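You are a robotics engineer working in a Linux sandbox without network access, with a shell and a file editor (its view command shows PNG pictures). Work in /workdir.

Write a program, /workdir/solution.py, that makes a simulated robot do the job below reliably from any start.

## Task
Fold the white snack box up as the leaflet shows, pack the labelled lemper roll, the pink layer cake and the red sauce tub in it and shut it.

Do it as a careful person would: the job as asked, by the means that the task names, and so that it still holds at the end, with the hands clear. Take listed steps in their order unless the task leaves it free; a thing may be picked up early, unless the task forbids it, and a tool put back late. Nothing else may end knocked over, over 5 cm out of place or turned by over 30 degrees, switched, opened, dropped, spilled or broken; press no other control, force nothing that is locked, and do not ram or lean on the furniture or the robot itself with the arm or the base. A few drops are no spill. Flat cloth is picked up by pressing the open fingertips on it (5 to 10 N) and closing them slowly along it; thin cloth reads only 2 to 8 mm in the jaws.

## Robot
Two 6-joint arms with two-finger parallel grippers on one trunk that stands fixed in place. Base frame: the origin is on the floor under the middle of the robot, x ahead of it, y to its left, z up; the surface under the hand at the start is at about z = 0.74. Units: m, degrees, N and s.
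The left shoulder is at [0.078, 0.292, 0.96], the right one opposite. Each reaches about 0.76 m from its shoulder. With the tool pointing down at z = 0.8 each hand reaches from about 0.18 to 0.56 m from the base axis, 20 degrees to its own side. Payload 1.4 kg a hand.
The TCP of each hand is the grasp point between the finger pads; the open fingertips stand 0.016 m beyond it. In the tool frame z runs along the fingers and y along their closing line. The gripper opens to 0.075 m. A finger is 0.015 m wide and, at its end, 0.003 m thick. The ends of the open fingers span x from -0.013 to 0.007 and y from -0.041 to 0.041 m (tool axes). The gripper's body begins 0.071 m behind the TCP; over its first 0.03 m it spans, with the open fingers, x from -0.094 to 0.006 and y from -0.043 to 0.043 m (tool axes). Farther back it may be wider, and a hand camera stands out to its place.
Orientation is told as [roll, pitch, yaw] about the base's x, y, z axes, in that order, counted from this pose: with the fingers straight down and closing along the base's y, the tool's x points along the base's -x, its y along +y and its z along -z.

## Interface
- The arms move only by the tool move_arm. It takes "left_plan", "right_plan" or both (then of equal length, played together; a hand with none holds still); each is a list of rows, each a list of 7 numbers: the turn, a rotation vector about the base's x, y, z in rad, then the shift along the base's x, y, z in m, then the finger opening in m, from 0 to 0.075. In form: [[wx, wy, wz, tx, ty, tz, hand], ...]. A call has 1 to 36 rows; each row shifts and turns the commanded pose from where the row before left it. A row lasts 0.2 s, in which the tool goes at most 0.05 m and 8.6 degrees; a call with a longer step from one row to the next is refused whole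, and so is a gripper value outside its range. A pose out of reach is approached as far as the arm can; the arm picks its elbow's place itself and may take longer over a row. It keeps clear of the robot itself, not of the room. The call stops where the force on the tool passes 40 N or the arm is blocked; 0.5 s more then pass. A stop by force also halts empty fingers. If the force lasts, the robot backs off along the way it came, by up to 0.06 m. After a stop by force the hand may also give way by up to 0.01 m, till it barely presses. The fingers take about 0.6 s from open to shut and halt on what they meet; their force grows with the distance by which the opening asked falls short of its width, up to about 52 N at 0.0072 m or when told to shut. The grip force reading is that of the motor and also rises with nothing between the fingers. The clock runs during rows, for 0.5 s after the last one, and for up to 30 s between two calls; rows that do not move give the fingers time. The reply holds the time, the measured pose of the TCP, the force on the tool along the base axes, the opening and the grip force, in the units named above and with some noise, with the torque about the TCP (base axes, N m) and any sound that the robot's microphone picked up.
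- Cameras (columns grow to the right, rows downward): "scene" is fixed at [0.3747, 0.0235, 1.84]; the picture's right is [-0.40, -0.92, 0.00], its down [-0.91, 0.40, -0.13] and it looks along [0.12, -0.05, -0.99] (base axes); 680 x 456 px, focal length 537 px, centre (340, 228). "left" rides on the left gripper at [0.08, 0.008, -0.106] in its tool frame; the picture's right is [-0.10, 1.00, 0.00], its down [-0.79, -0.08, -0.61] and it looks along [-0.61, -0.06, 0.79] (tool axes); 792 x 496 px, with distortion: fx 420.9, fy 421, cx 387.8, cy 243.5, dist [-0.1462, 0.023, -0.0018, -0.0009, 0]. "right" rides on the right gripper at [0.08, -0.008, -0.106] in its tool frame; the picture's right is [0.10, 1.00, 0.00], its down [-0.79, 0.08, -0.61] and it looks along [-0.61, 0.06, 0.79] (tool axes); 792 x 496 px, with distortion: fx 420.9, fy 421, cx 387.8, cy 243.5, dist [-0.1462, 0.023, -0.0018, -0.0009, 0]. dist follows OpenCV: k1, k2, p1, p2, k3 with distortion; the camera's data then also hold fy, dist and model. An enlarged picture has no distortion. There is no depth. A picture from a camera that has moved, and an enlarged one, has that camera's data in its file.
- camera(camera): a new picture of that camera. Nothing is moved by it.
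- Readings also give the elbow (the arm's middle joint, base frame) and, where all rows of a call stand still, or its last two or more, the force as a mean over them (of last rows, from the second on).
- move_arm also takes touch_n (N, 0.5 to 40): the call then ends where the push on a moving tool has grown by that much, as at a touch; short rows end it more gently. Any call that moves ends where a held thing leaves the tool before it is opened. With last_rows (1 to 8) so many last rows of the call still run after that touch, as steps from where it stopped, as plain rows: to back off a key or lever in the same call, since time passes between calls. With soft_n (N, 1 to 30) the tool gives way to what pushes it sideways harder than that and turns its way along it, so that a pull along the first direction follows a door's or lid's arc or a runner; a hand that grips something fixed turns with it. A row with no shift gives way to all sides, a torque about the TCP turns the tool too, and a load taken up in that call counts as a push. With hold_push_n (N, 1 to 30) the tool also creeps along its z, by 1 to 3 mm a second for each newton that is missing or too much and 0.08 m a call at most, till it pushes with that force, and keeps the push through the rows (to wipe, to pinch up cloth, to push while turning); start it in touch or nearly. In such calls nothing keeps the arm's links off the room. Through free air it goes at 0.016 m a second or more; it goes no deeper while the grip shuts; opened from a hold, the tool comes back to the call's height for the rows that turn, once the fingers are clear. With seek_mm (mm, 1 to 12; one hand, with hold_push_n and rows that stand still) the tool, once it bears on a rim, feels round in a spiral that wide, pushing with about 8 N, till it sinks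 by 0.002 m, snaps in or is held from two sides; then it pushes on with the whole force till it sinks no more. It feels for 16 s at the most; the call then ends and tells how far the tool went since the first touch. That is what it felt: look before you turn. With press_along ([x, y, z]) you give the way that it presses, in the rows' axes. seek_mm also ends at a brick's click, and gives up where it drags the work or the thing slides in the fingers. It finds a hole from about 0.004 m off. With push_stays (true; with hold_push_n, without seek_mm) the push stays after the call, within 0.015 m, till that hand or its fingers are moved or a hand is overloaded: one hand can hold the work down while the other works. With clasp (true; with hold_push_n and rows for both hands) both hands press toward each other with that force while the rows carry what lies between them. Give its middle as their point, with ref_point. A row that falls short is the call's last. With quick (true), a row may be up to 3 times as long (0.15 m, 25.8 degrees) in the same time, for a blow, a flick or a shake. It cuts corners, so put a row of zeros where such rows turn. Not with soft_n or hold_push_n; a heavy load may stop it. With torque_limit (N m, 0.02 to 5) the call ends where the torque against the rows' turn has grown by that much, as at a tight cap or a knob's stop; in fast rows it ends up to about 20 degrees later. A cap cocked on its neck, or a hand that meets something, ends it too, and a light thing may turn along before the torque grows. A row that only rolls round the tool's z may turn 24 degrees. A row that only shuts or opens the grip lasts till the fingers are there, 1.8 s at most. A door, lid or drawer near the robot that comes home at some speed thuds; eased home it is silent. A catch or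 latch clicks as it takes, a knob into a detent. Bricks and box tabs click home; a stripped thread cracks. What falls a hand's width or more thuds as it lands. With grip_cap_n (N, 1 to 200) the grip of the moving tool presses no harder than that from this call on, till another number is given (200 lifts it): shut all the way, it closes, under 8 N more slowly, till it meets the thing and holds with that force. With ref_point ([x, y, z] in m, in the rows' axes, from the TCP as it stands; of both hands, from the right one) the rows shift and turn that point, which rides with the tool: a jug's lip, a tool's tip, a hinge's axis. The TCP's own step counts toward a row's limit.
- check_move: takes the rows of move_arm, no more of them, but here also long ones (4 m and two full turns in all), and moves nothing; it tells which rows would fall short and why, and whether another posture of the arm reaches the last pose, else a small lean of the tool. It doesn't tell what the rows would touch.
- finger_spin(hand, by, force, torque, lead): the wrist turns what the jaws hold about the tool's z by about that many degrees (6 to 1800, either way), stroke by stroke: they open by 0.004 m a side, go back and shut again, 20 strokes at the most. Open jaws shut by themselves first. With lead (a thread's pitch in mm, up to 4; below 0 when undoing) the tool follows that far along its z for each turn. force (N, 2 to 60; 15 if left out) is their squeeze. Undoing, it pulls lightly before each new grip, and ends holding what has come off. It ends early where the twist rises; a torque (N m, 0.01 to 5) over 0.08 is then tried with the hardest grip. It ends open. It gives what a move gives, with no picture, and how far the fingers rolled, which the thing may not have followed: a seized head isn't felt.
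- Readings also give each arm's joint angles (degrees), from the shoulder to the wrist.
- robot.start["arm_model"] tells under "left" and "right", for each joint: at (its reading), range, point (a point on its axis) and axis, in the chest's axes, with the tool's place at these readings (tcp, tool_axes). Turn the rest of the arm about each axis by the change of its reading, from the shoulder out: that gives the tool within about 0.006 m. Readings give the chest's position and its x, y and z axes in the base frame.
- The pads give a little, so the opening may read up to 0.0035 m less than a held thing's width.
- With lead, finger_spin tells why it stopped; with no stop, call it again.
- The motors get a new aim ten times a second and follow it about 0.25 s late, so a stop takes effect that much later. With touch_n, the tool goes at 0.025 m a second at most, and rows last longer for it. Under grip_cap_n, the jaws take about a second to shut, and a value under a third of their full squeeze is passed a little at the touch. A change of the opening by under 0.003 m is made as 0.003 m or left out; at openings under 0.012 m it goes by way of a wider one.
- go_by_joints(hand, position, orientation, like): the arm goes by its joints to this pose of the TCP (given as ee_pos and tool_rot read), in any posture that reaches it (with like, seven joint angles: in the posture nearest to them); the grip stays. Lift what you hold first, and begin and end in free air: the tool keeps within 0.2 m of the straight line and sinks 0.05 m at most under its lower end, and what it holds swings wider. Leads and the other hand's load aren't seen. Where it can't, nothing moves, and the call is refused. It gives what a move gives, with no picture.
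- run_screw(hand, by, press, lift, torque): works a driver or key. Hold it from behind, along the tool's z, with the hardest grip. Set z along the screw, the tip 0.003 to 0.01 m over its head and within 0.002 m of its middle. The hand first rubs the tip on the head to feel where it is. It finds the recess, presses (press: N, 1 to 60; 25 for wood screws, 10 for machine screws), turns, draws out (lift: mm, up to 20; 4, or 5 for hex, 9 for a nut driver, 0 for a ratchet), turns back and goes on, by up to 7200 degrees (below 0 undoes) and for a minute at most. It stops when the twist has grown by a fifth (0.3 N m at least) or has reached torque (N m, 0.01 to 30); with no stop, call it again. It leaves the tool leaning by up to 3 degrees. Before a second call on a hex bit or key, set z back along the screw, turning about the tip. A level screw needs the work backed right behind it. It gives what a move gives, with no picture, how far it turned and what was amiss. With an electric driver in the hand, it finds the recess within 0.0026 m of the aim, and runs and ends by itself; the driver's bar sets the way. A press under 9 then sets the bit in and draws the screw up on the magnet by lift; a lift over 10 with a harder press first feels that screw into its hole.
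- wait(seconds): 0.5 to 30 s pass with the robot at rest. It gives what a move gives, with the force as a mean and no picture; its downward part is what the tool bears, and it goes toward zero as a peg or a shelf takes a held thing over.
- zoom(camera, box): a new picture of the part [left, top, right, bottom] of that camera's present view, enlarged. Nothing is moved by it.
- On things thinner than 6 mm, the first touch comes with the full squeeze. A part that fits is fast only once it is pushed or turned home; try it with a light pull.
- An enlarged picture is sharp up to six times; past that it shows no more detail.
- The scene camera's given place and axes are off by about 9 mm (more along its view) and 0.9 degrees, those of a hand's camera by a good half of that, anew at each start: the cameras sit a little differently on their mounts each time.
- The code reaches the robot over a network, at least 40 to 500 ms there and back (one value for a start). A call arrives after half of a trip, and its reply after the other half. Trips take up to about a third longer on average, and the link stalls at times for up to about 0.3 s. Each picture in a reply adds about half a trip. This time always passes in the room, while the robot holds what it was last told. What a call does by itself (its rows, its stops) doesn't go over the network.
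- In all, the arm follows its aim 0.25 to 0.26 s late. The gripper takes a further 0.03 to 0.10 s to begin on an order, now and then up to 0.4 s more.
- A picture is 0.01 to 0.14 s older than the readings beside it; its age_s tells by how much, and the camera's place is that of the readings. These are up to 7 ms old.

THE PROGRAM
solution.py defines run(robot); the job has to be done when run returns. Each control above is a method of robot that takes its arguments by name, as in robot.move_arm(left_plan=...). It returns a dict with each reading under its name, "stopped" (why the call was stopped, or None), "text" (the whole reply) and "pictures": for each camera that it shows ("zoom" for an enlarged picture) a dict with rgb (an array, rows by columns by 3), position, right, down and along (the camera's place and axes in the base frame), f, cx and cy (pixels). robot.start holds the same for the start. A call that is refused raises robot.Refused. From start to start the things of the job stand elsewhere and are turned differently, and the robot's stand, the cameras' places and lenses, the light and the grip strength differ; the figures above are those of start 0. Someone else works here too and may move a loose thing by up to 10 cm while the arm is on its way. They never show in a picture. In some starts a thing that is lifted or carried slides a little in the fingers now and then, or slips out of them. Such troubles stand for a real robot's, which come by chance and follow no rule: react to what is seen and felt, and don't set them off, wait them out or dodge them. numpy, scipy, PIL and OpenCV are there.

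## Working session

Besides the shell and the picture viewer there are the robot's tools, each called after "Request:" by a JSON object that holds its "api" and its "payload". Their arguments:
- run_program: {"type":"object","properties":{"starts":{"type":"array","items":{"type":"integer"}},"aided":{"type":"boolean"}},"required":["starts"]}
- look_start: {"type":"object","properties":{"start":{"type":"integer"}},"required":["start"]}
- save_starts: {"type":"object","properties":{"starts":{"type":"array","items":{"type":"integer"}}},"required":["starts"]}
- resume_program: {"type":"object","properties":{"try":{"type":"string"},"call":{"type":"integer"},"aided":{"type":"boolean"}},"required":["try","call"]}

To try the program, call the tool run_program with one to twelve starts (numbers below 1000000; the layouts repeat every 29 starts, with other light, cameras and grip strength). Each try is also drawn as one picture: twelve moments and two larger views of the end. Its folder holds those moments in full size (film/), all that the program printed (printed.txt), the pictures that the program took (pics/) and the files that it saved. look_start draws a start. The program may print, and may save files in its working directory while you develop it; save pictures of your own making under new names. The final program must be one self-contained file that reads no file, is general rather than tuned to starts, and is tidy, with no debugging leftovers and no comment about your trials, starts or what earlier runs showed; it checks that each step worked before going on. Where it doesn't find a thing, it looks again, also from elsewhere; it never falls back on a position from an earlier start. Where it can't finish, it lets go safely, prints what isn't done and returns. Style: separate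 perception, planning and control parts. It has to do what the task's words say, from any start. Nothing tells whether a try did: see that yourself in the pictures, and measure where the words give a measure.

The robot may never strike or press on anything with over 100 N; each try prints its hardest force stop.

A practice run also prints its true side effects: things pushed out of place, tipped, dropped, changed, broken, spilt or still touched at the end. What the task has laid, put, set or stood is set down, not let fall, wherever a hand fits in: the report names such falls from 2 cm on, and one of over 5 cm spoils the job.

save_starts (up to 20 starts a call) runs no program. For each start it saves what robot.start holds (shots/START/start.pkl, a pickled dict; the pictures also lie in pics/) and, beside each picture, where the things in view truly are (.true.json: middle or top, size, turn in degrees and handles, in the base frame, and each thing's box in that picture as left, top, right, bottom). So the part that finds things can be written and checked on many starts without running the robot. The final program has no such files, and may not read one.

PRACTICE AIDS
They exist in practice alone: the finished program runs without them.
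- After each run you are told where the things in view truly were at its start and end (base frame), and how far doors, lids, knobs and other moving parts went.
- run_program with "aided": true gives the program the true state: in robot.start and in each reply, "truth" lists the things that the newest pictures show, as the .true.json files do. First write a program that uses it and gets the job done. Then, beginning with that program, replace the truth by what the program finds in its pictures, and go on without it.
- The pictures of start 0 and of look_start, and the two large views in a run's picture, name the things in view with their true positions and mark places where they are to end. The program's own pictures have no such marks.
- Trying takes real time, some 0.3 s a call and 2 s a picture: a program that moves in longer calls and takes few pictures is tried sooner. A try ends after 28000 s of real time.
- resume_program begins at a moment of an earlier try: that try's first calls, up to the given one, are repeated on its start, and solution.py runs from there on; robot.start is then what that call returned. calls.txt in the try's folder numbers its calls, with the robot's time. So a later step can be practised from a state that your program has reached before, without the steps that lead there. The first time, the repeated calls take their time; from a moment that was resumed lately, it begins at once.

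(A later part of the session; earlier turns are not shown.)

```bash
cd /workdir; cat src/g_job.py
```

```text
# ----------------------------------------------------------------------------
# The job
# ----------------------------------------------------------------------------
class Job:
    def __init__(self, robot):
        self.estimate = Estimate()
        self.arms = Arms(robot, self.estimate)
        self.eyes = Eyes(robot, self.arms)
        self.tabletop, self.bench = self.eyes.tabletop, None
        self.loose, self.missed, self.holding = {}, [], set()
        self.homes = {hand: raised_aim(hand) if self.eyes.shadow(hand, rest_aim(hand)) > 0.3 else rest_aim(hand)
                      for hand in HANDS}

    @property
    def carton(self):
        return self.estimate.carton()

    def note(self, text):
        pass

    def persist(self, step, *args, tries=5):
        """Does a step; after a setback clears the hands and does it again."""
        for attempt in range(1, tries):
            try:
                return step(*args)
            except Setback as setback:
                self.note('setback: %s' % setback)
                print('Trying again: %s.' % setback)
                self.clear_hands(keep_hold=attempt == 1)
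        return step(*args)

    def give_up(self):
        """Lets go of everything, by the plainest means if need be."""
        try:
            self.clear_hands(keep_hold=False)
        except Setback:
            for hand in HANDS:
                self.arms.escape(hand, OPEN)

    # Moving the hands

    def obstacles(self, but=None):
        snacks = [snack.points() for name, snack in self.loose.items() if name != but]
        return np.vstack([carton_points(self.carton, ('base',)), self.tabletop.obstacles()] + snacks)

    def travel(self, hand, goal):
        arms, other = self.arms, OTHER[hand]
        obstacles = np.vstack([self.obstacles(),
                               piece_points(robot_pieces(other, arms.joints(other), arms.opening(other)))])
        arms.swing({hand: plan_travel(hand, arms.aim[hand], goal, obstacles)})
        arms.realign(hand)

    def retire(self, *hands, to=None):
        for hand in hands:
            goal = to(hand) if to else self.homes[hand]
            if np.linalg.norm(self.arms.aim[hand].point - goal.point) > 0.005:
                self.travel(hand, goal)

    def let_up(self, *hands, back=0.03):
        aims = {hand: self.arms.aim[hand] for hand in hands}
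        self.arms.follow({hand: [aim.relaxed(), aim.withdrawn(back)] for hand, aim in aims.items()}, pace=0.02)

    def press(self, hand, aims):
        """Pushes as hard as the aims ask, or as the robot's force limit allows."""
        try:
            self.arms.follow({hand: aims})
        except Stopped:
            self.arms.follow({hand: [aims[-1].relaxed()], OTHER[hand]: [self.arms.aim[OTHER[hand]]]})

    def take(self, hand, grip, opening, back, rise=0.0):
        """Comes in along the fingers and shuts them on card."""
        self.travel(hand, grip.but(opening=opening).withdrawn(back).shifted(rise * Z))
        if not self.holding:
            self.confirm_box()
        self.arms.follow({hand: [grip.relaxed().but(opening=opening)]}, pace=0.02)
        self.shut_on_card(hand, [grip.relaxed(), grip], 35)

    def shut_on_card(self, hand, aims, force=25):
        self.arms.follow({hand: aims}, grip_cap_n=force)
        self.check_card(hand)

    def check_card(self, hand):
        if self.arms.opening(hand) < 0.0012:
            raise Setback('the %s hand does not have the card' % hand)

    def let_go(self, hand, opening=0.02, back=0.06, rise=0.015):
        aim = self.arms.aim[hand].relaxed()
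        opened = aim.but(opening=opening)
        self.holding.discard(hand)
        self.arms.follow({hand: [aim] + [opened] * 3 + [opened.withdrawn(back).shifted(rise * Z)]}, pace=0.02)

    def clear_hands(self, keep_hold):
        """The hands stop pushing, open, draw back from where they truly are and go to rest."""
        kept = {hand for hand in self.holding if keep_hold and self.arms.opening(hand) > 0.0012}
        if self.holding and not kept and max(self.carton.bends['inner', side] for side in HAND_AT) < 45:
            self.estimate.expect_bend('front', 61, 5)
        for hand in sorted(set(HANDS) - kept, key=lambda hand: (hand in self.holding, hand)):
            now = self.arms.actual(hand).relaxed()
            if np.linalg.norm(now.point - self.homes[hand].point) > 0.03:
                now = now.but(opening=min(self.arms.opening(hand) + 0.014, OPEN))
                way = [now] * 4 + [aim for aim in (now.withdrawn(0.04), now.withdrawn(0.09))
                                   if reach_margin(hand, [aim]) > 2]
                try:
                    self.arms.follow({hand: way}, pace=0.02)
                    self.retire(hand)
                except Setback:
                    self.arms.escape(hand, now.opening)
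                    self.retire(hand)
        self.holding = kept

    # Finding things

    def views_from_elsewhere(self, *scene_views):
        """Ever more views of the table, for as long as they are asked for; hands that hold the box stay."""
        free = [hand for hand in HANDS if hand not in self.holding]
        for from_afar, from_near in ((None, rest_aim), (lookout_aim, lookout_aim)):
            self.retire(*free, to=from_afar)
            yield from (look() for look in scene_views)
            self.retire(*free, to=from_near)
            yield from (self.eyes.view(hand) for hand in free)

    def find_box(self, twists=range(-36, 37, 6), least=0.55):
        for view in self.views_from_elsewhere(lambda: self.eyes.view('scene')):
            if self.eyes.search_box(view, twists, least):
                self.eyes.refine(self.eyes.box_view(), least=least)
                return view
        raise Setback('the box is not to be seen')

    def look_at_box(self, shift=0.006, twist=2, least=0.4):
        self.estimate.doubt_place(shift, twist)
        if self.carton.bends['back'] > 45:
            self.estimate.doubt_bends(['lid', 'flap', ('wing', 1), ('wing', -1)], 1)
        if not self.eyes.refine(self.eyes.box_view(), least=least):
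            self.find_box(least=least)
        self.note('looked')

    def confirm_box(self):
        """Makes sure that the box, which no hand holds, has stayed in its place."""
        planned = self.carton
        self.estimate.doubt_place(0.003, 1)
        if not (self.eyes.refine(self.eyes.box_view(), least=0.42) and self.carton.near(planned, 0.007, 3)):
            raise Setback('the box is not where it was')

    def check_bend(self, crease, least, most, cameras):
        """Measures a crease with the first of the cameras that shows it."""
        for camera in cameras:
            view = self.eyes.box_view() if camera == 'scene' else self.eyes.view(camera)
            angle = self.eyes.measure_bend(view, crease, 0, most)
            self.note('measured %s %s' % (crease, angle))
            if angle is not None:
                if angle < least:
                    raise Setback('a panel has sprung back to %.0f degrees' % angle)
                return

    def find_snacks(self, snacks):
        """Looks round each snack's last place, then all over the table."""
        def area(x, y, half):
            return lambda: self.eyes.close_up(vec(x, y, TABLE) + cuboid((-half, half), (-half, half), (0,)))

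        areas = [area(*self.loose[snack.name].foot[:2], 0.13) for snack in snacks if snack.name in self.loose]
        best = {snack.name: (None, 0.3) for snack in snacks}
        for view in self.views_from_elsewhere(*areas, *(area(0.46, y, 0.25) for y in (0.22, -0.38, -0.05))):
            for snack in snacks:
                seen = self.eyes.spot(view, snack.at(TABLE * Z, 0))
                best[snack.name] = max(best[snack.name], seen, key=lambda pair: pair[1])
            if min(score for _, score in best.values()) > 0.5:
                break
        for name, (snack, _) in best.items():
            if snack is None:
                raise Setback('the %s is not to be seen' % name)
            self.loose[name] = snack
        self.note('snacks %s' % [float(round(score, 2)) for _, score in best.values()])

    def calibrate(self, count):
        """Each hand's camera looks at the flat blank, which shows where the hand truly is."""
        views = []
        for hand in HANDS:
            for aim in plan_survey(hand, self.carton)[:count]:
                self.travel(hand, aim)
                view = self.eyes.view(hand)
                if self.estimate.mount_spread(hand) > 0.002:
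                    self.estimate.learn_mount(view)
                views += [view] if self.eyes.refine(view, WIDE_SEARCH) else []
            self.retire(hand)
        return views

    def survey(self):
        first = [self.eyes.wrap(self.eyes.robot.start['pictures'][hand], hand) for hand in HANDS]
        for view in first:
            self.estimate.learn_mount(view)
        self.arms.swing({hand: [self.homes[hand]] for hand in HANDS})
        views = [self.eyes.scene, self.find_box(range(0, 360, 6))] + self.calibrate(3)
        self.retire(*HANDS, to=rest_aim)
        self.eyes.map_table(views + [self.eyes.view(hand) for hand in HANDS])
        side = 1 if cosd(self.carton.yaw) < 0 else -1
        self.bench = Bench(side, self.tabletop.overrun(Bench(side, 0).flat))
        self.find_snacks(SNACKS)

    # Moving the snacks

    def pick(self, snack, grip):
        """Comes down on a snack in steps, looking again before each, and gives it as it was gripped."""
        hand, arms = grip.hand, self.arms
        self.travel(hand, grip.approach(snack)[0])
        for step, tolerance in ((1, 0.03), (2, 0.015)):
            seen, score = self.eyes.spot(self.eyes.view(hand), snack, in_place=True)
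            twist = 0 if seen is None or snack.round else wrap(seen.yaw - snack.yaw, 180)
            self.note('seen %.2f' % score)
            if score < 0.3 or np.linalg.norm(seen.foot - snack.foot) > tolerance or abs(twist) > 25:
                raise Setback('the %s is not where it was' % snack.name)
            snack = self.loose[snack.name] = snack.at(seen.foot, snack.yaw + twist)
            arms.follow({hand: [grip.approach(snack)[step]]})
        arms.settle(hand)
        arms.follow({hand: [grip.shut(snack)] * 10}, grip_cap_n=snack.squeeze)
        self.note('gripped')
        self.check_grip(snack, grip)
        return snack

    def has(self, snack, grip):
        """The fingers are as wide as the snack, and they feel it or the hand's camera sees it between them."""
        hand, arms = grip.hand, self.arms
        self.note('has force %.1f share %.2f' % (arms.grip_force(hand), self.eyes.colour_share(self.eyes.view(hand), grip.held(snack, arms.actual(hand)))))
        held = grip.held(snack, arms.actual(hand))
        return abs(arms.opening(hand) - grip.width(snack)) < 0.012 and (
            arms.grip_force(hand) > 0.8 or self.eyes.colour_share(self.eyes.view(hand), held) > 0.15)

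    def check_grip(self, snack, grip):
        if not self.has(snack, grip):
            raise Setback('the %s is not in the fingers' % snack.name)

    def carry(self, grip, stations):
        """Fingers told to shut keep their grip under a lower cap, but don't squeeze anew as soft food gives."""
        snack = stations[0]
        self.arms.follow({grip.hand: [aim for _, aim in grip.carry(stations)]}, pace=0.015,
                         in_order=lambda: self.has(snack, grip),
                         grip_cap_n=snack.squeeze * (1 if grip.by_ends(snack) else 0.5))

    def set_down(self, snack, grip):
        hand = grip.hand
        self.arms.follow({hand: [self.arms.aim[hand].but(force=-1.5 * Z)]})
        self.note('set down')
        self.let_go(hand, grip.width(snack) + 0.007, HOVER, 0)

    def put_back(self, grip, stations):
        """After a setback a snack that is still in the fingers goes back the way it came."""
        self.arms.wait(2)
        if self.has(stations[0], grip):
            way, now = grip.carry(stations), self.arms.actual(grip.hand).relaxed()
            reached = int(np.argmin([np.linalg.norm(aim.point - now.point) for _, aim in way]))
            self.arms.aim[grip.hand] = now.but(opening=way[0][1].opening)
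            self.carry(grip, [snack for snack, _ in way[reached::-1]] + stations[:1])
            self.set_down(stations[0], grip)

    def move(self, grip, stations, halts, check=lambda: None):
        """Picks a snack and takes it through its stations; at those in `halts` the grip and more are checked."""
        self.missed.append(stations[0].foot)
        snack = self.pick(stations[0], grip)
        stations = [snack] + stations[1:]
        try:
            for first, last in zip((0,) + halts, halts):
                self.carry(grip, stations[first:last + 1])
                self.check_grip(snack, grip)
                check()
            self.carry(grip, stations[halts[-1]:])
        except Setback:
            self.note('trouble')
            self.put_back(grip, stations)
            raise
        self.set_down(snack, grip)
        self.loose[snack.name] = stations[-1]
        self.missed.pop()

    def misses(self, snack):
        """How many moves have failed from the place where a snack stands; each rules out the grip that was tried."""
        return sum(np.linalg.norm(foot - snack.foot) < 0.02 for foot in self.missed)

    def park(self, name):
        """Moves a snack that is in the way, or that could not be packed as it stands."""
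        self.find_box()
        self.find_snacks([self.loose[name]])
        snack, obstacles = self.loose[name], self.obstacles(but=name)
        swept = swept_points(self.carton, self.bench, self.tabletop)
        if crowding(snack.foot, swept, []) > 0.008 or not any(packing_grips(snack, obstacles)):
            self.move_aside(snack, swept)

    def move_aside(self, snack, swept):
        others = [other for other in self.loose.values() if other is not snack]
        plan = plan_parking(snack, others, swept, self.tabletop, self.obstacles(but=snack.name), self.misses(snack))
        if plan is None:
            raise Setback('the %s cannot be moved aside' % snack.name)
        self.move(*plan, halts=(2,))
        parked = self.loose[snack.name]
        self.find_snacks([parked])
        if np.linalg.norm(self.loose[snack.name].foot - parked.foot) > 0.04:
            raise Setback('the %s is not where it was put' % snack.name)

    def make_room(self):
        for snack in SNACKS:
            self.persist(self.park, snack.name)

    def lies_in_box(self, name):
        self.find_snacks([self.loose[name]])
        return (abs(self.carton.local(self.loose[name].foot))[:2] < (85, 55)).all()

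    def way_into_box(self, name):
        """The plan for packing a snack; one that allows none as it stands is first put where it does."""
        for _ in range(3):
            snack = self.loose[name]
            plan = plan_packing(snack, self.carton, self.obstacles(but=name), self.misses(snack))
            if plan:
< truncated lines 313-350 >
....expect_place(end.centre, end.yaw, 0.02, 6)
        raise Setback('the blank does not follow the fingers')

    def lay_out(self):
        """Leaves the flat blank at its place on the bench, with room round it."""
        self.make_room()
        if not self.carton.near(self.bench.flat, 0.014, 4):
            self.bring_blank()
            self.make_room()
        self.calibrate(5)
        self.look_at_box()

    # Folding

    def tip_base(self, hand, hold):
        """With the back wall held flat, the base is raised and let down again; gives the tilt that it keeps."""
        side, arms = self.bench.side, self.arms
        push = self.carton.axes[:, 1]
        self.estimate.flat = 'back'
        for squeeze in (9.5, 10.5, 11.5, 11.5):
            self.travel(hand, plan_raising(self.carton, side, squeeze)[0].relaxed().shifted(0.02 * Z - 0.007 * push))
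            self.estimate.doubt_place(0.003, 1)
            self.eyes.refine(self.eyes.view(hand))
            aims, down = plan_raising(self.carton, side, squeeze), -2.4 * Z * (self.carton.bends['back'] < 2)
            to_edge = [aims[0].shifted(-0.006 * push).but(force=down), aims[0].but(force=5 * push + down)]
            arms.follow({hand: to_edge}, pace=0.007)
            self.note('edge')
            arms.follow({hand: aims, OTHER[hand]: plan_counter(hold, aims)})
            arms.wait(2)
            self.note('raised')
            off = [aims[-1].relaxed(), aims[-1].relaxed().shifted(-0.09 * push)]
            arms.follow({hand: off, OTHER[hand]: [hold]}, pace=0.02)
            facing_edge = front_grip(self.carton.bent({'back': 22}), side, -92, 0.05, 23).withdrawn(0.06)
            arms.follow({hand: [facing_edge]}, pace=0.03)
            tilt = self.eyes.measure_bend(self.eyes.view(hand), 'back', 0, 45)
            self.note('tilt %s' % tilt)
            if tilt is not None and tilt > 18.5:
                return tilt
        self.estimate.flat = 'base'
        raise Setback('the base did not come up')

    def raise_walls(self):
        """Folds the back wall and the front wall, and turns the box with its front toward the robot."""
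        bench, side, arms = self.bench, self.bench.side, self.arms
        self.look_at_box()
        if not self.carton.near(bench.flat, 0.025, 7):
            self.lay_out()
        hand, holder, hold = HAND_AT[-side], HAND_AT[side], back_wall_hold(self.carton, side)
        self.travel(holder, hold.withdrawn(0.03))
        self.confirm_box()
        arms.follow({holder: [hold.relaxed(), hold]})
        tilt = self.tip_base(hand, hold)
        around = front_grip(self.carton, side, -92, 0.05, max(45 - tilt, 0))
        grip = front_grip(self.carton.bent({'back': 45}), side)
        arms.follow({hand: [around.withdrawn(0.04), around, grip.but(opening=0.012)]})
        self.shut_on_card(hand, [grip])
        self.estimate.expect_bend('back', 45, 3)
        self.let_up(holder)
        self.retire(holder)
        self.note('pinched')
        arms.follow({hand: plan_overfolding(self.carton, bench)}, pace=0.02)
        arms.wait(15)
        self.note('overfolded')
        self.check_card(hand)
        arms.follow({hand: plan_front_wall(bench)}, pace=0.02)
        arms.wait(10)
        self.note('front bent')
        eased = bench.turned.bent({'front': 76})
        arms.follow({hand: plan_turning(bench) + [front_grip(eased, side)]}, pace=0.02)
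        self.note('turned')
        self.check_card(hand)
        self.let_go(hand, 0.03, 0.11, 0)
        self.estimate.flat = 'base'
        self.estimate.expect_place(eased.centre, eased.yaw, 0.012, 4)
        self.estimate.expect_bend('front', 68, 5)
        self.estimate.expect_bend('back', 67, 5)
        self.estimate.doubt_bends(['lid'], 2)
        self.retire(hand)
        self.look_at_box()
        self.check_bend('back', 40, 90, ('scene',) + HANDS)

    def take_box(self, side):
        """A hand takes the box, which no hand holds, and brings it to its place."""
        self.look_at_box()
        self.take(HAND_AT[side], box_hold(self.carton, side).relaxed(), 0.03, 0.055, 0.015)
        self.arms.follow({HAND_AT[side]: plan_squaring(self.carton, side)}, pace=0.015)
        self.estimate.expect_place(WORK_PLACE.centre, WORK_PLACE.yaw, 0.006, 2)
        self.estimate.expect_bend('front', 89, 2)
        self.holding.add(HAND_AT[side])

    def fetch_box(self):
        """Brings the walled box back to its place from wherever it has got to."""
        side = -1 if self.carton.centre[1] > 0 else 1
        self.take_box(side)
        self.let_go(HAND_AT[side])
        self.retire(HAND_AT[side])
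        self.look_at_box()

    def hold_box(self, side):
        """The hand of one side comes to hold the box, and the other hand is free."""
        hand = HAND_AT[side]
        if not self.holding:
            self.look_at_box()
            if self.carton.bends['inner', side] > 45 and not self.carton.near(WORK_PLACE, 0.03, 9):
                self.fetch_box()
            self.take_box(side)
        elif hand not in self.holding:
            self.take(hand, box_hold(self.carton, side), 0.026, 0.055, 0.015)
            self.holding.add(hand)
        if OTHER[hand] in self.holding:
            self.let_go(OTHER[hand])
        self.look_at_box()

    def release_box(self):
        for hand in sorted(self.holding):
            self.let_go(hand)
        self.retire(*HANDS)

    def work(self, hand, aims, **options):
        """One hand goes through its aims while the other holds the box against it."""
        holder = OTHER[hand]
        hold = self.arms.aim[holder]
        self.arms.follow({hand: aims + aims[-1:], holder: plan_bracing(hold, aims) + [hold]}, **options)
        self.check_card(holder)

    def fold_ear(self, ear, side):
        self.hold_box(-side)
        hand, carton = HAND_AT[side], self.carton
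        if ear == 'front ear':
            aims = plan_front_ear(carton, side)
            self.travel(hand, aims[0].withdrawn(0.06))
        else:
            aims = plan_back_ear(carton, side)
            self.travel(hand, aims[0].shifted(0.05 * side * carton.axes[:, 0] + 0.01 * Z))
            self.estimate.expect_bend('back', 57, 5)
        self.work(hand, aims)
        self.estimate.expect_bend((ear, side), 93, 5)
        self.note(ear)
        self.check_bend((ear, side), 60, 125, (hand, 'scene') if ear == 'front ear' else ('scene', hand))

    def right_back_wall(self, side):
        self.hold_box(-side)
        hand, aims = HAND_AT[side], plan_righting(self.carton, side)
        self.travel(hand, aims[0])
        self.arms.follow({hand: aims[1:]}, pace=0.015)
        self.estimate.expect_bend('back', 80, 3)
        self.eyes.measure_bend(self.eyes.box_view(), 'back', 60, 95)

    def roll_side_wall(self, side):
        """The holder tips the box about a line on its own side, so that a finger gets under the free edge."""
        self.hold_box(-side)
        hand, holder, arms, carton = HAND_AT[side], HAND_AT[-side], self.arms, self.carton
        pivot = 98 if carton.bends['inner', -side] > 45 else 150
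        aims, hold, out = plan_side_wall(carton, side), arms.aim[holder], side * carton.axes[:, 0]
        under = aims[0].relaxed()
        self.travel(hand, under.shifted(0.035 * out + 0.01 * Z))
        tipped = hold.relaxed().turned(carton.at(-pivot * side, 0), carton.axes[:, 1], -8 * side)
        arms.follow({holder: [hold.relaxed(), tipped]})
        self.note('tilted')
        arms.follow({hand: [under.shifted(0.03 * out), under]})
        arms.follow({hand: aims[:1], holder: [hold.relaxed(), hold]})
        self.work(hand, aims[1:])
        self.note('laid over lag %.0f' % (arms.lag(hand)[2] * 1e3))
        beside = np.array([carton.at(side * x, y) for x in (150, 220) for y in (-45, 45)])
        if arms.lag(hand)[2] < -0.003 and self.eyes.shows_card(beside):
            raise Setback('the finger missed the edge of a side wall')
        arms.follow({hand: plan_tuck(carton, side)})
        self.note('tucked')
        heard = arms.clicks
        for force in (25, 35, 50):
            arms.follow({hand: [arms.aim[hand].relaxed().but(opening=0.0)] * 3}, grip_cap_n=force)
            if arms.opening(hand) < 0.0115:
                break
        self.note('shut %d' % force)
        if arms.opening(hand) < 0.005:
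            raise Setback('a side wall is not between the fingers')
        arms.follow({hand: [side_hold(carton, side, 0.0, 0)]}, grip_cap_n=25)
        for _ in range(5):
            clicked = arms.clicks >= heard + 2
            self.press(hand, [side_hold(carton, side, 0.0, 16)] * 3)
            self.press(hand, [side_hold(carton, side, 0.013, press) for press in (16, 26, 26)])
            self.note('press')
            if clicked:
                break
        if arms.clicks == heard:
            raise Setback('the tabs of a side wall did not click home')
        arms.follow({hand: [side_hold(carton, side, 0.013, 8), side_hold(carton, side, 0.0, 8)]}, grip_cap_n=20)
        for crease in ('outer', 'rim', 'inner', 'front ear', 'back ear'):
            self.estimate.expect_bend((crease, side), 90, 1)
        for wall in ('front', 'back'):
            self.estimate.expect_bend(wall, 88, 2)
        self.holding.add(hand)
        self.note('clicks %d' % (arms.clicks - heard))

    def fold_flap(self, side):
        self.hold_box(-side)
        hand, aims = HAND_AT[side], plan_flap(self.carton, side)
        self.take(hand, aims[0].relaxed(), 0.06, 0.04)
        self.work(hand, aims[:4])
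        self.note('flap turned')
        self.work(hand, aims[4:] + aims[-1:] * 5, pace=0.008)
        self.note('flap pushed')
        self.work(hand, [aims[-2].relaxed(), aims[-2].relaxed().shifted(0.02 * Z).withdrawn(0.06)])
        self.estimate.expect_bend('flap', 62, 2)

    def fold_wing(self, side):
        """The wing has come round if the fingers then shut on two layers of card."""
        hand = HAND_AT[side]
        for peak in (6.7, 7.5, 8.3):
            self.hold_box(-side)
            push, squeeze, leave = plan_wing(self.carton, side, peak)
            self.travel(hand, push[0].withdrawn(0.04))
            self.work(hand, push)
            self.note('wing pushed')
            self.work(hand, squeeze, grip_cap_n=20)
            self.note('wing squeezed')
            folded = self.arms.opening(hand) > 0.0048
            self.work(hand, leave)
            self.estimate.expect_bend(('wing', side), *((90, 2) if folded else (15, 12)))
            if folded:
                return
        raise Setback('a wing of the lid did not come round')

    def set_fork(self, side):
        """The fingers get astride the flap's crease, with the flap folded far enough to pass the front wall."""
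        hand = HAND_AT[side]
        for lead in (0.7, 1.4, 0.0):
            self.travel(hand, plan_fork_entry(self.carton, side, 0)[0].withdrawn(0.02))
            self.estimate.doubt_bends(['lid', 'flap'], 3)
            self.eyes.refine(self.eyes.view(hand), least=0.4)
            self.note('looked')
            aims = plan_fork_entry(self.carton, side, lead)
            self.work(hand, aims)
            self.note('entered lag %s' % (self.arms.lag(hand) @ self.carton.axes * 1e3).round())
            if np.linalg.norm(self.arms.lag(hand)) < 0.04:
                self.work(hand, [lid_fork(self.carton, side, self.carton.bends['lid'] + 4)])
                self.note('astride lag %s' % (self.arms.lag(hand) @ self.carton.axes * 1e3).round())
                if abs(self.arms.lag(hand)[2] + 0.004) < 0.016 and self.arms.opening(hand) < FORK + 0.004:
                    return
            self.work(hand, [self.arms.actual(hand).relaxed().but(opening=0.068), aims[0]])
        raise Setback('the flap did not go between the fingers')

    def shut_lid(self, side):
        self.hold_box(-side)
        self.set_fork(side)
        hand, arms, carton, angle = HAND_AT[side], self.arms, self.carton, 54
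        self.let_go(OTHER[hand])
        self.retire(OTHER[hand])
        arms.follow({hand: [lid_fork(carton, side, t) for t in (6, 14, 26, 40, angle)]})
        self.note('lid %d lag %.0f' % (angle, arms.lag(hand)[2] * 1e3))
        if arms.lag(hand)[2] > 0.015:
            raise Setback('the lid does not go down')
        for _ in range(6):
            now = arms.actual(hand)
            spare = (now.point[2] - abs(now.axes[2, 1]) * FORK / 2 - TABLE) / MM - 77
            if spare < 3:
                break
            angle += np.clip(spare / 2, 2, 8)
            arms.follow({hand: [lid_fork(carton, side, angle)]})
            self.note('lid %d' % angle)
        aims = plan_shutting(carton, side, 70)
        arms.follow({hand: aims})
        self.note('shutting lag %.0f' % (arms.lag(hand)[2] * 1e3))
        if arms.lag(hand)[2] > 0.01:
            raise Setback('the lid does not go home')
        arms.wait(7)
        arms.follow({hand: [aims[-1].relaxed(), aims[-1].relaxed().shifted(0.08 * Z)]})
        self.retire(hand)
        for crease in ('lid', 'flap'):
            self.estimate.expect_bend(crease, 90, 2)
        self.look_at_box(0.012, 3)
        self.travel(hand, side_lookout(self.carton, side))
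        angle = self.eyes.measure_by_outline(self.eyes.view(hand), 'lid', 30, 92)
        self.note('measured lid %s' % angle)
        self.retire(hand)
        if angle < 82:
            self.estimate.expect_bend('lid', angle, 4)
            raise Setback('the lid has sprung open again')


def job_steps(job):
    """The steps in the leaflet's order. The ears are folded first on the side whose wall is rolled in last."""
    def first():
        return -job.bench.side

    return ([('find the box and the snacks', job.survey), ('lay the blank out', job.lay_out),
             ('raise the front and back walls', job.raise_walls)]
            + [('fold a %s in' % ear, lambda ear=ear, sign=sign: job.fold_ear(ear, sign * first()))
               for sign in (1, -1) for ear in ('back ear', 'front ear')]
            + [('set the back wall upright', lambda: job.right_back_wall(-first())),
               ('roll the first side wall in', lambda: job.roll_side_wall(-first())),
               ('roll the second side wall in', lambda: job.roll_side_wall(first())),
               ('let the box go', job.release_box)]
            + [('pack the %s' % snack.name, lambda snack=snack: job.pack(snack.name)) for snack in SNACKS]
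            + [('bend the tuck flap', lambda: job.fold_flap(1)), ('bend the right wing', lambda: job.fold_wing(1)),
               ('bend the left wing', lambda: job.fold_wing(-1)), ('shut the lid', lambda: job.shut_lid(-1))])


def run(robot):
    job = Job(robot)
    steps = job_steps(job)
    for index, (_, step) in enumerate(steps):
        try:
            job.persist(step)
        except Exception as trouble:
            print('Gave up: %s. Not done: %s.' % (trouble, '; '.join(name for name, _ in steps[index:])))
            job.give_up()
            return
    print('The box is folded, packed and shut.')
```

```bash
cd /workdir; sed -n 310,352p src/g_job.py; cat src/f_senses.py
```

```text
            snack = self.loose[name]
            plan = plan_packing(snack, self.carton, self.obstacles(but=name), self.misses(snack))
            if plan:
                return plan
            self.move_aside(snack, np.vstack([carton_points(self.carton) + shift * Y for shift in (-0.04, 0, 0.04)]))
        raise Setback('there is no way to get the %s into the box' % name)

    def pack(self, name):
        self.look_at_box()
        if not self.carton.near(WORK_PLACE, 0.03, 9):
            self.fetch_box()
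        if not self.lies_in_box(name):
            self.move(*self.way_into_box(name), halts=(3, 4), check=self.confirm_box)
            self.retire(*HANDS)
            self.look_at_box()
            if not self.lies_in_box(name):
                raise Setback('the %s is not in the box' % name)
        del self.loose[name]

    # Bringing the blank to the bench

    def bring_blank(self):
        for _ in range(8):
            self.find_box()
            self.note('blank')
            carton, goal = self.carton, self.bench.flat
            if carton.near(goal, 0.014, 4):
                return
            way = plan_slide_way(carton, carton.towards(goal, 1 / FOLLOWS), self.tabletop)
            strokes = plan_slide(way, self.tabletop)
            if strokes is None:
                way = plan_slide_way(carton, Carton(way[-1].centre, carton.yaw), self.tabletop)
                strokes = plan_drag(way, self.tabletop)
            for hand, aims in strokes.items():
                self.travel(hand, aims[0].withdrawn(0.03))
            self.confirm_box()
            self.arms.follow({hand: [aims[0].relaxed()] + aims for hand, aims in strokes.items()}, pace=0.015)
            self.note('slid')
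            self.let_up(*strokes)
            end = carton.towards(way[max(map(len, strokes.values())) - 1], FOLLOWS)
            self.estimate.expect_place(end.centre, end.yaw, 0.02, 6)
        raise Setback('the blank does not follow the fingers')



# ----------------------------------------------------------------------------
# Looking
# ----------------------------------------------------------------------------
NEAR_SEARCH = WIDE_SEARCH[1:]
FINE_SEARCH = ((8, (4, 3, 2)), WIDE_SEARCH[-1])


class Eyes:
    """Takes pictures and feeds them to the estimate."""

    def __init__(self, robot, arms):
        self.robot, self.arms, self.estimate = robot, arms, arms.estimate
        self.scene = self.wrap(robot.start['pictures']['scene'], 'scene')
        self.white, self.tabletop = {}, Tabletop()

    def wrap(self, picture, camera):
        view = View(picture, camera, {h: self.arms.joints(h) for h in HANDS}, {h: self.arms.opening(h) for h in HANDS})
        self.estimate.aim_view(view)
        return view

    def view(self, camera):
        return self.wrap(self.robot.camera(camera=camera)['pictures'][camera], camera)

    def close_up(self, points):
        """An enlarged picture from the scene camera that takes in the points."""
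        self.estimate.aim_view(self.scene)
        pixels, size = self.scene.project(points)[0], self.scene.size
        half = size * np.clip(((np.ptp(pixels, axis=0) + 24) / size).max(), 0.17, 1.0) / 2
        middle = np.clip((pixels.min(0) + pixels.max(0)) / 2, half, size - half)
        box = [int(v) for v in (*(middle - half), *(middle + half))]
        return self.wrap(self.robot.zoom(camera='scene', box=box)['pictures']['zoom'], 'scene')

    def shadow(self, hand, aim):
        """The share of the work's area that an arm at an aim hides from the scene camera."""
        area = self.scene.cover([WORK_PLACE.centre + cuboid((-0.16, 0.22), (-0.26, 0.26), (0,))])
        return self.scene.cover(robot_pieces(hand, aim.joints(hand), aim.opening), 5)[area].mean()

    def box_view(self):
        return self.close_up(carton_points(self.estimate.carton()))

    def refine(self, view, search=NEAR_SEARCH, least=0.55):
        hidden = self.estimate.robot_cover(view)
        fit = self.estimate.fit_carton(view, hidden, self.estimate.x, search)
        if fit is None or fit.score < least:
            return None
        self.estimate.accept(fit)
        if view.camera not in self.white and fit.weight.sum() > 40:
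            self.white[view.camera] = card_colour(view, hidden, self.estimate.carton())
        return fit

    def search_box(self, view, twists, least=0.55):
        """Looks for the box all over a view, turned by any of the twists."""
        found = find_carton(view, self.estimate.robot_cover(view), self.estimate.carton(), twists)
        if found is None:
            return None
        known = self.estimate.x.copy(), self.estimate.cov.copy()
        self.estimate.expect_place(found.centre, found.yaw, 0.02, 4)
        fit = self.refine(view, FINE_SEARCH if view.camera == 'scene' else WIDE_SEARCH, least)
        if fit is None:
            self.estimate.x, self.estimate.cov = known
        return fit

    def measure_bend(self, view, crease, low, high):
        """Finds a crease's angle within a range; None where the view doesn't show it."""
        angles = np.arange(low, high + 0.1, 1.0)
        evidence = self.estimate.scan_bend(view, self.estimate.robot_cover(view), crease, angles)
        if evidence.max() < 5.5:
            return None
        self.estimate.expect_bend(crease, angles[evidence.argmax()], 3)
        self.refine(view, least=0.45)
        return self.estimate.carton().bends[crease]

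    def measure_by_outline(self, view, crease, low, high):
        """Finds a crease's angle within a range from the carton's outline against the table."""
        angles = np.arange(high, low - 0.1, -2.0)
        hidden = self.estimate.robot_cover(view)
        return angles[self.estimate.scan_outline(view, self.tints(view), hidden, crease, angles).argmax()]

    def shows_card(self, corners):
        """Whether mostly card is seen within a patch of the table that should be bare."""
        view = self.close_up(corners)
        patch = view.cover([corners]) & ~self.estimate.robot_cover(view)
        return self.tints(view)['pale'][patch].sum() > 0.6 * patch.sum() + 50

    def tints(self, view):
        return tint_masks(view, self.white.get(view.camera, np.percentile(view.rgb, 92, axis=(0, 1))))

    def map_table(self, views):
        for view in views:
            hidden = self.estimate.robot_cover(view)
            self.tabletop.add(view, self.tints(view), hidden)
        self.tabletop.conclude(self.estimate.carton())

    def colour_share(self, view, snack):
        """The share of a snack's outline that a view shows in the snack's own colour."""
        inside = view.cover([snack.placed(snack.body)]) & ~self.estimate.robot_cover(view)
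        return self.tints(view)[snack.colour][inside].sum() / (inside.sum() + 1)

    def spot(self, view, snack, in_place=False):
        """A snack as a view shows it, and how well it fits."""
        hidden = self.estimate.robot_cover(view)
        card = view.cover(self.estimate.carton().pieces(), 2)
        return find_snack(view, self.tints(view), hidden, card, snack, self.tabletop, in_place)
```

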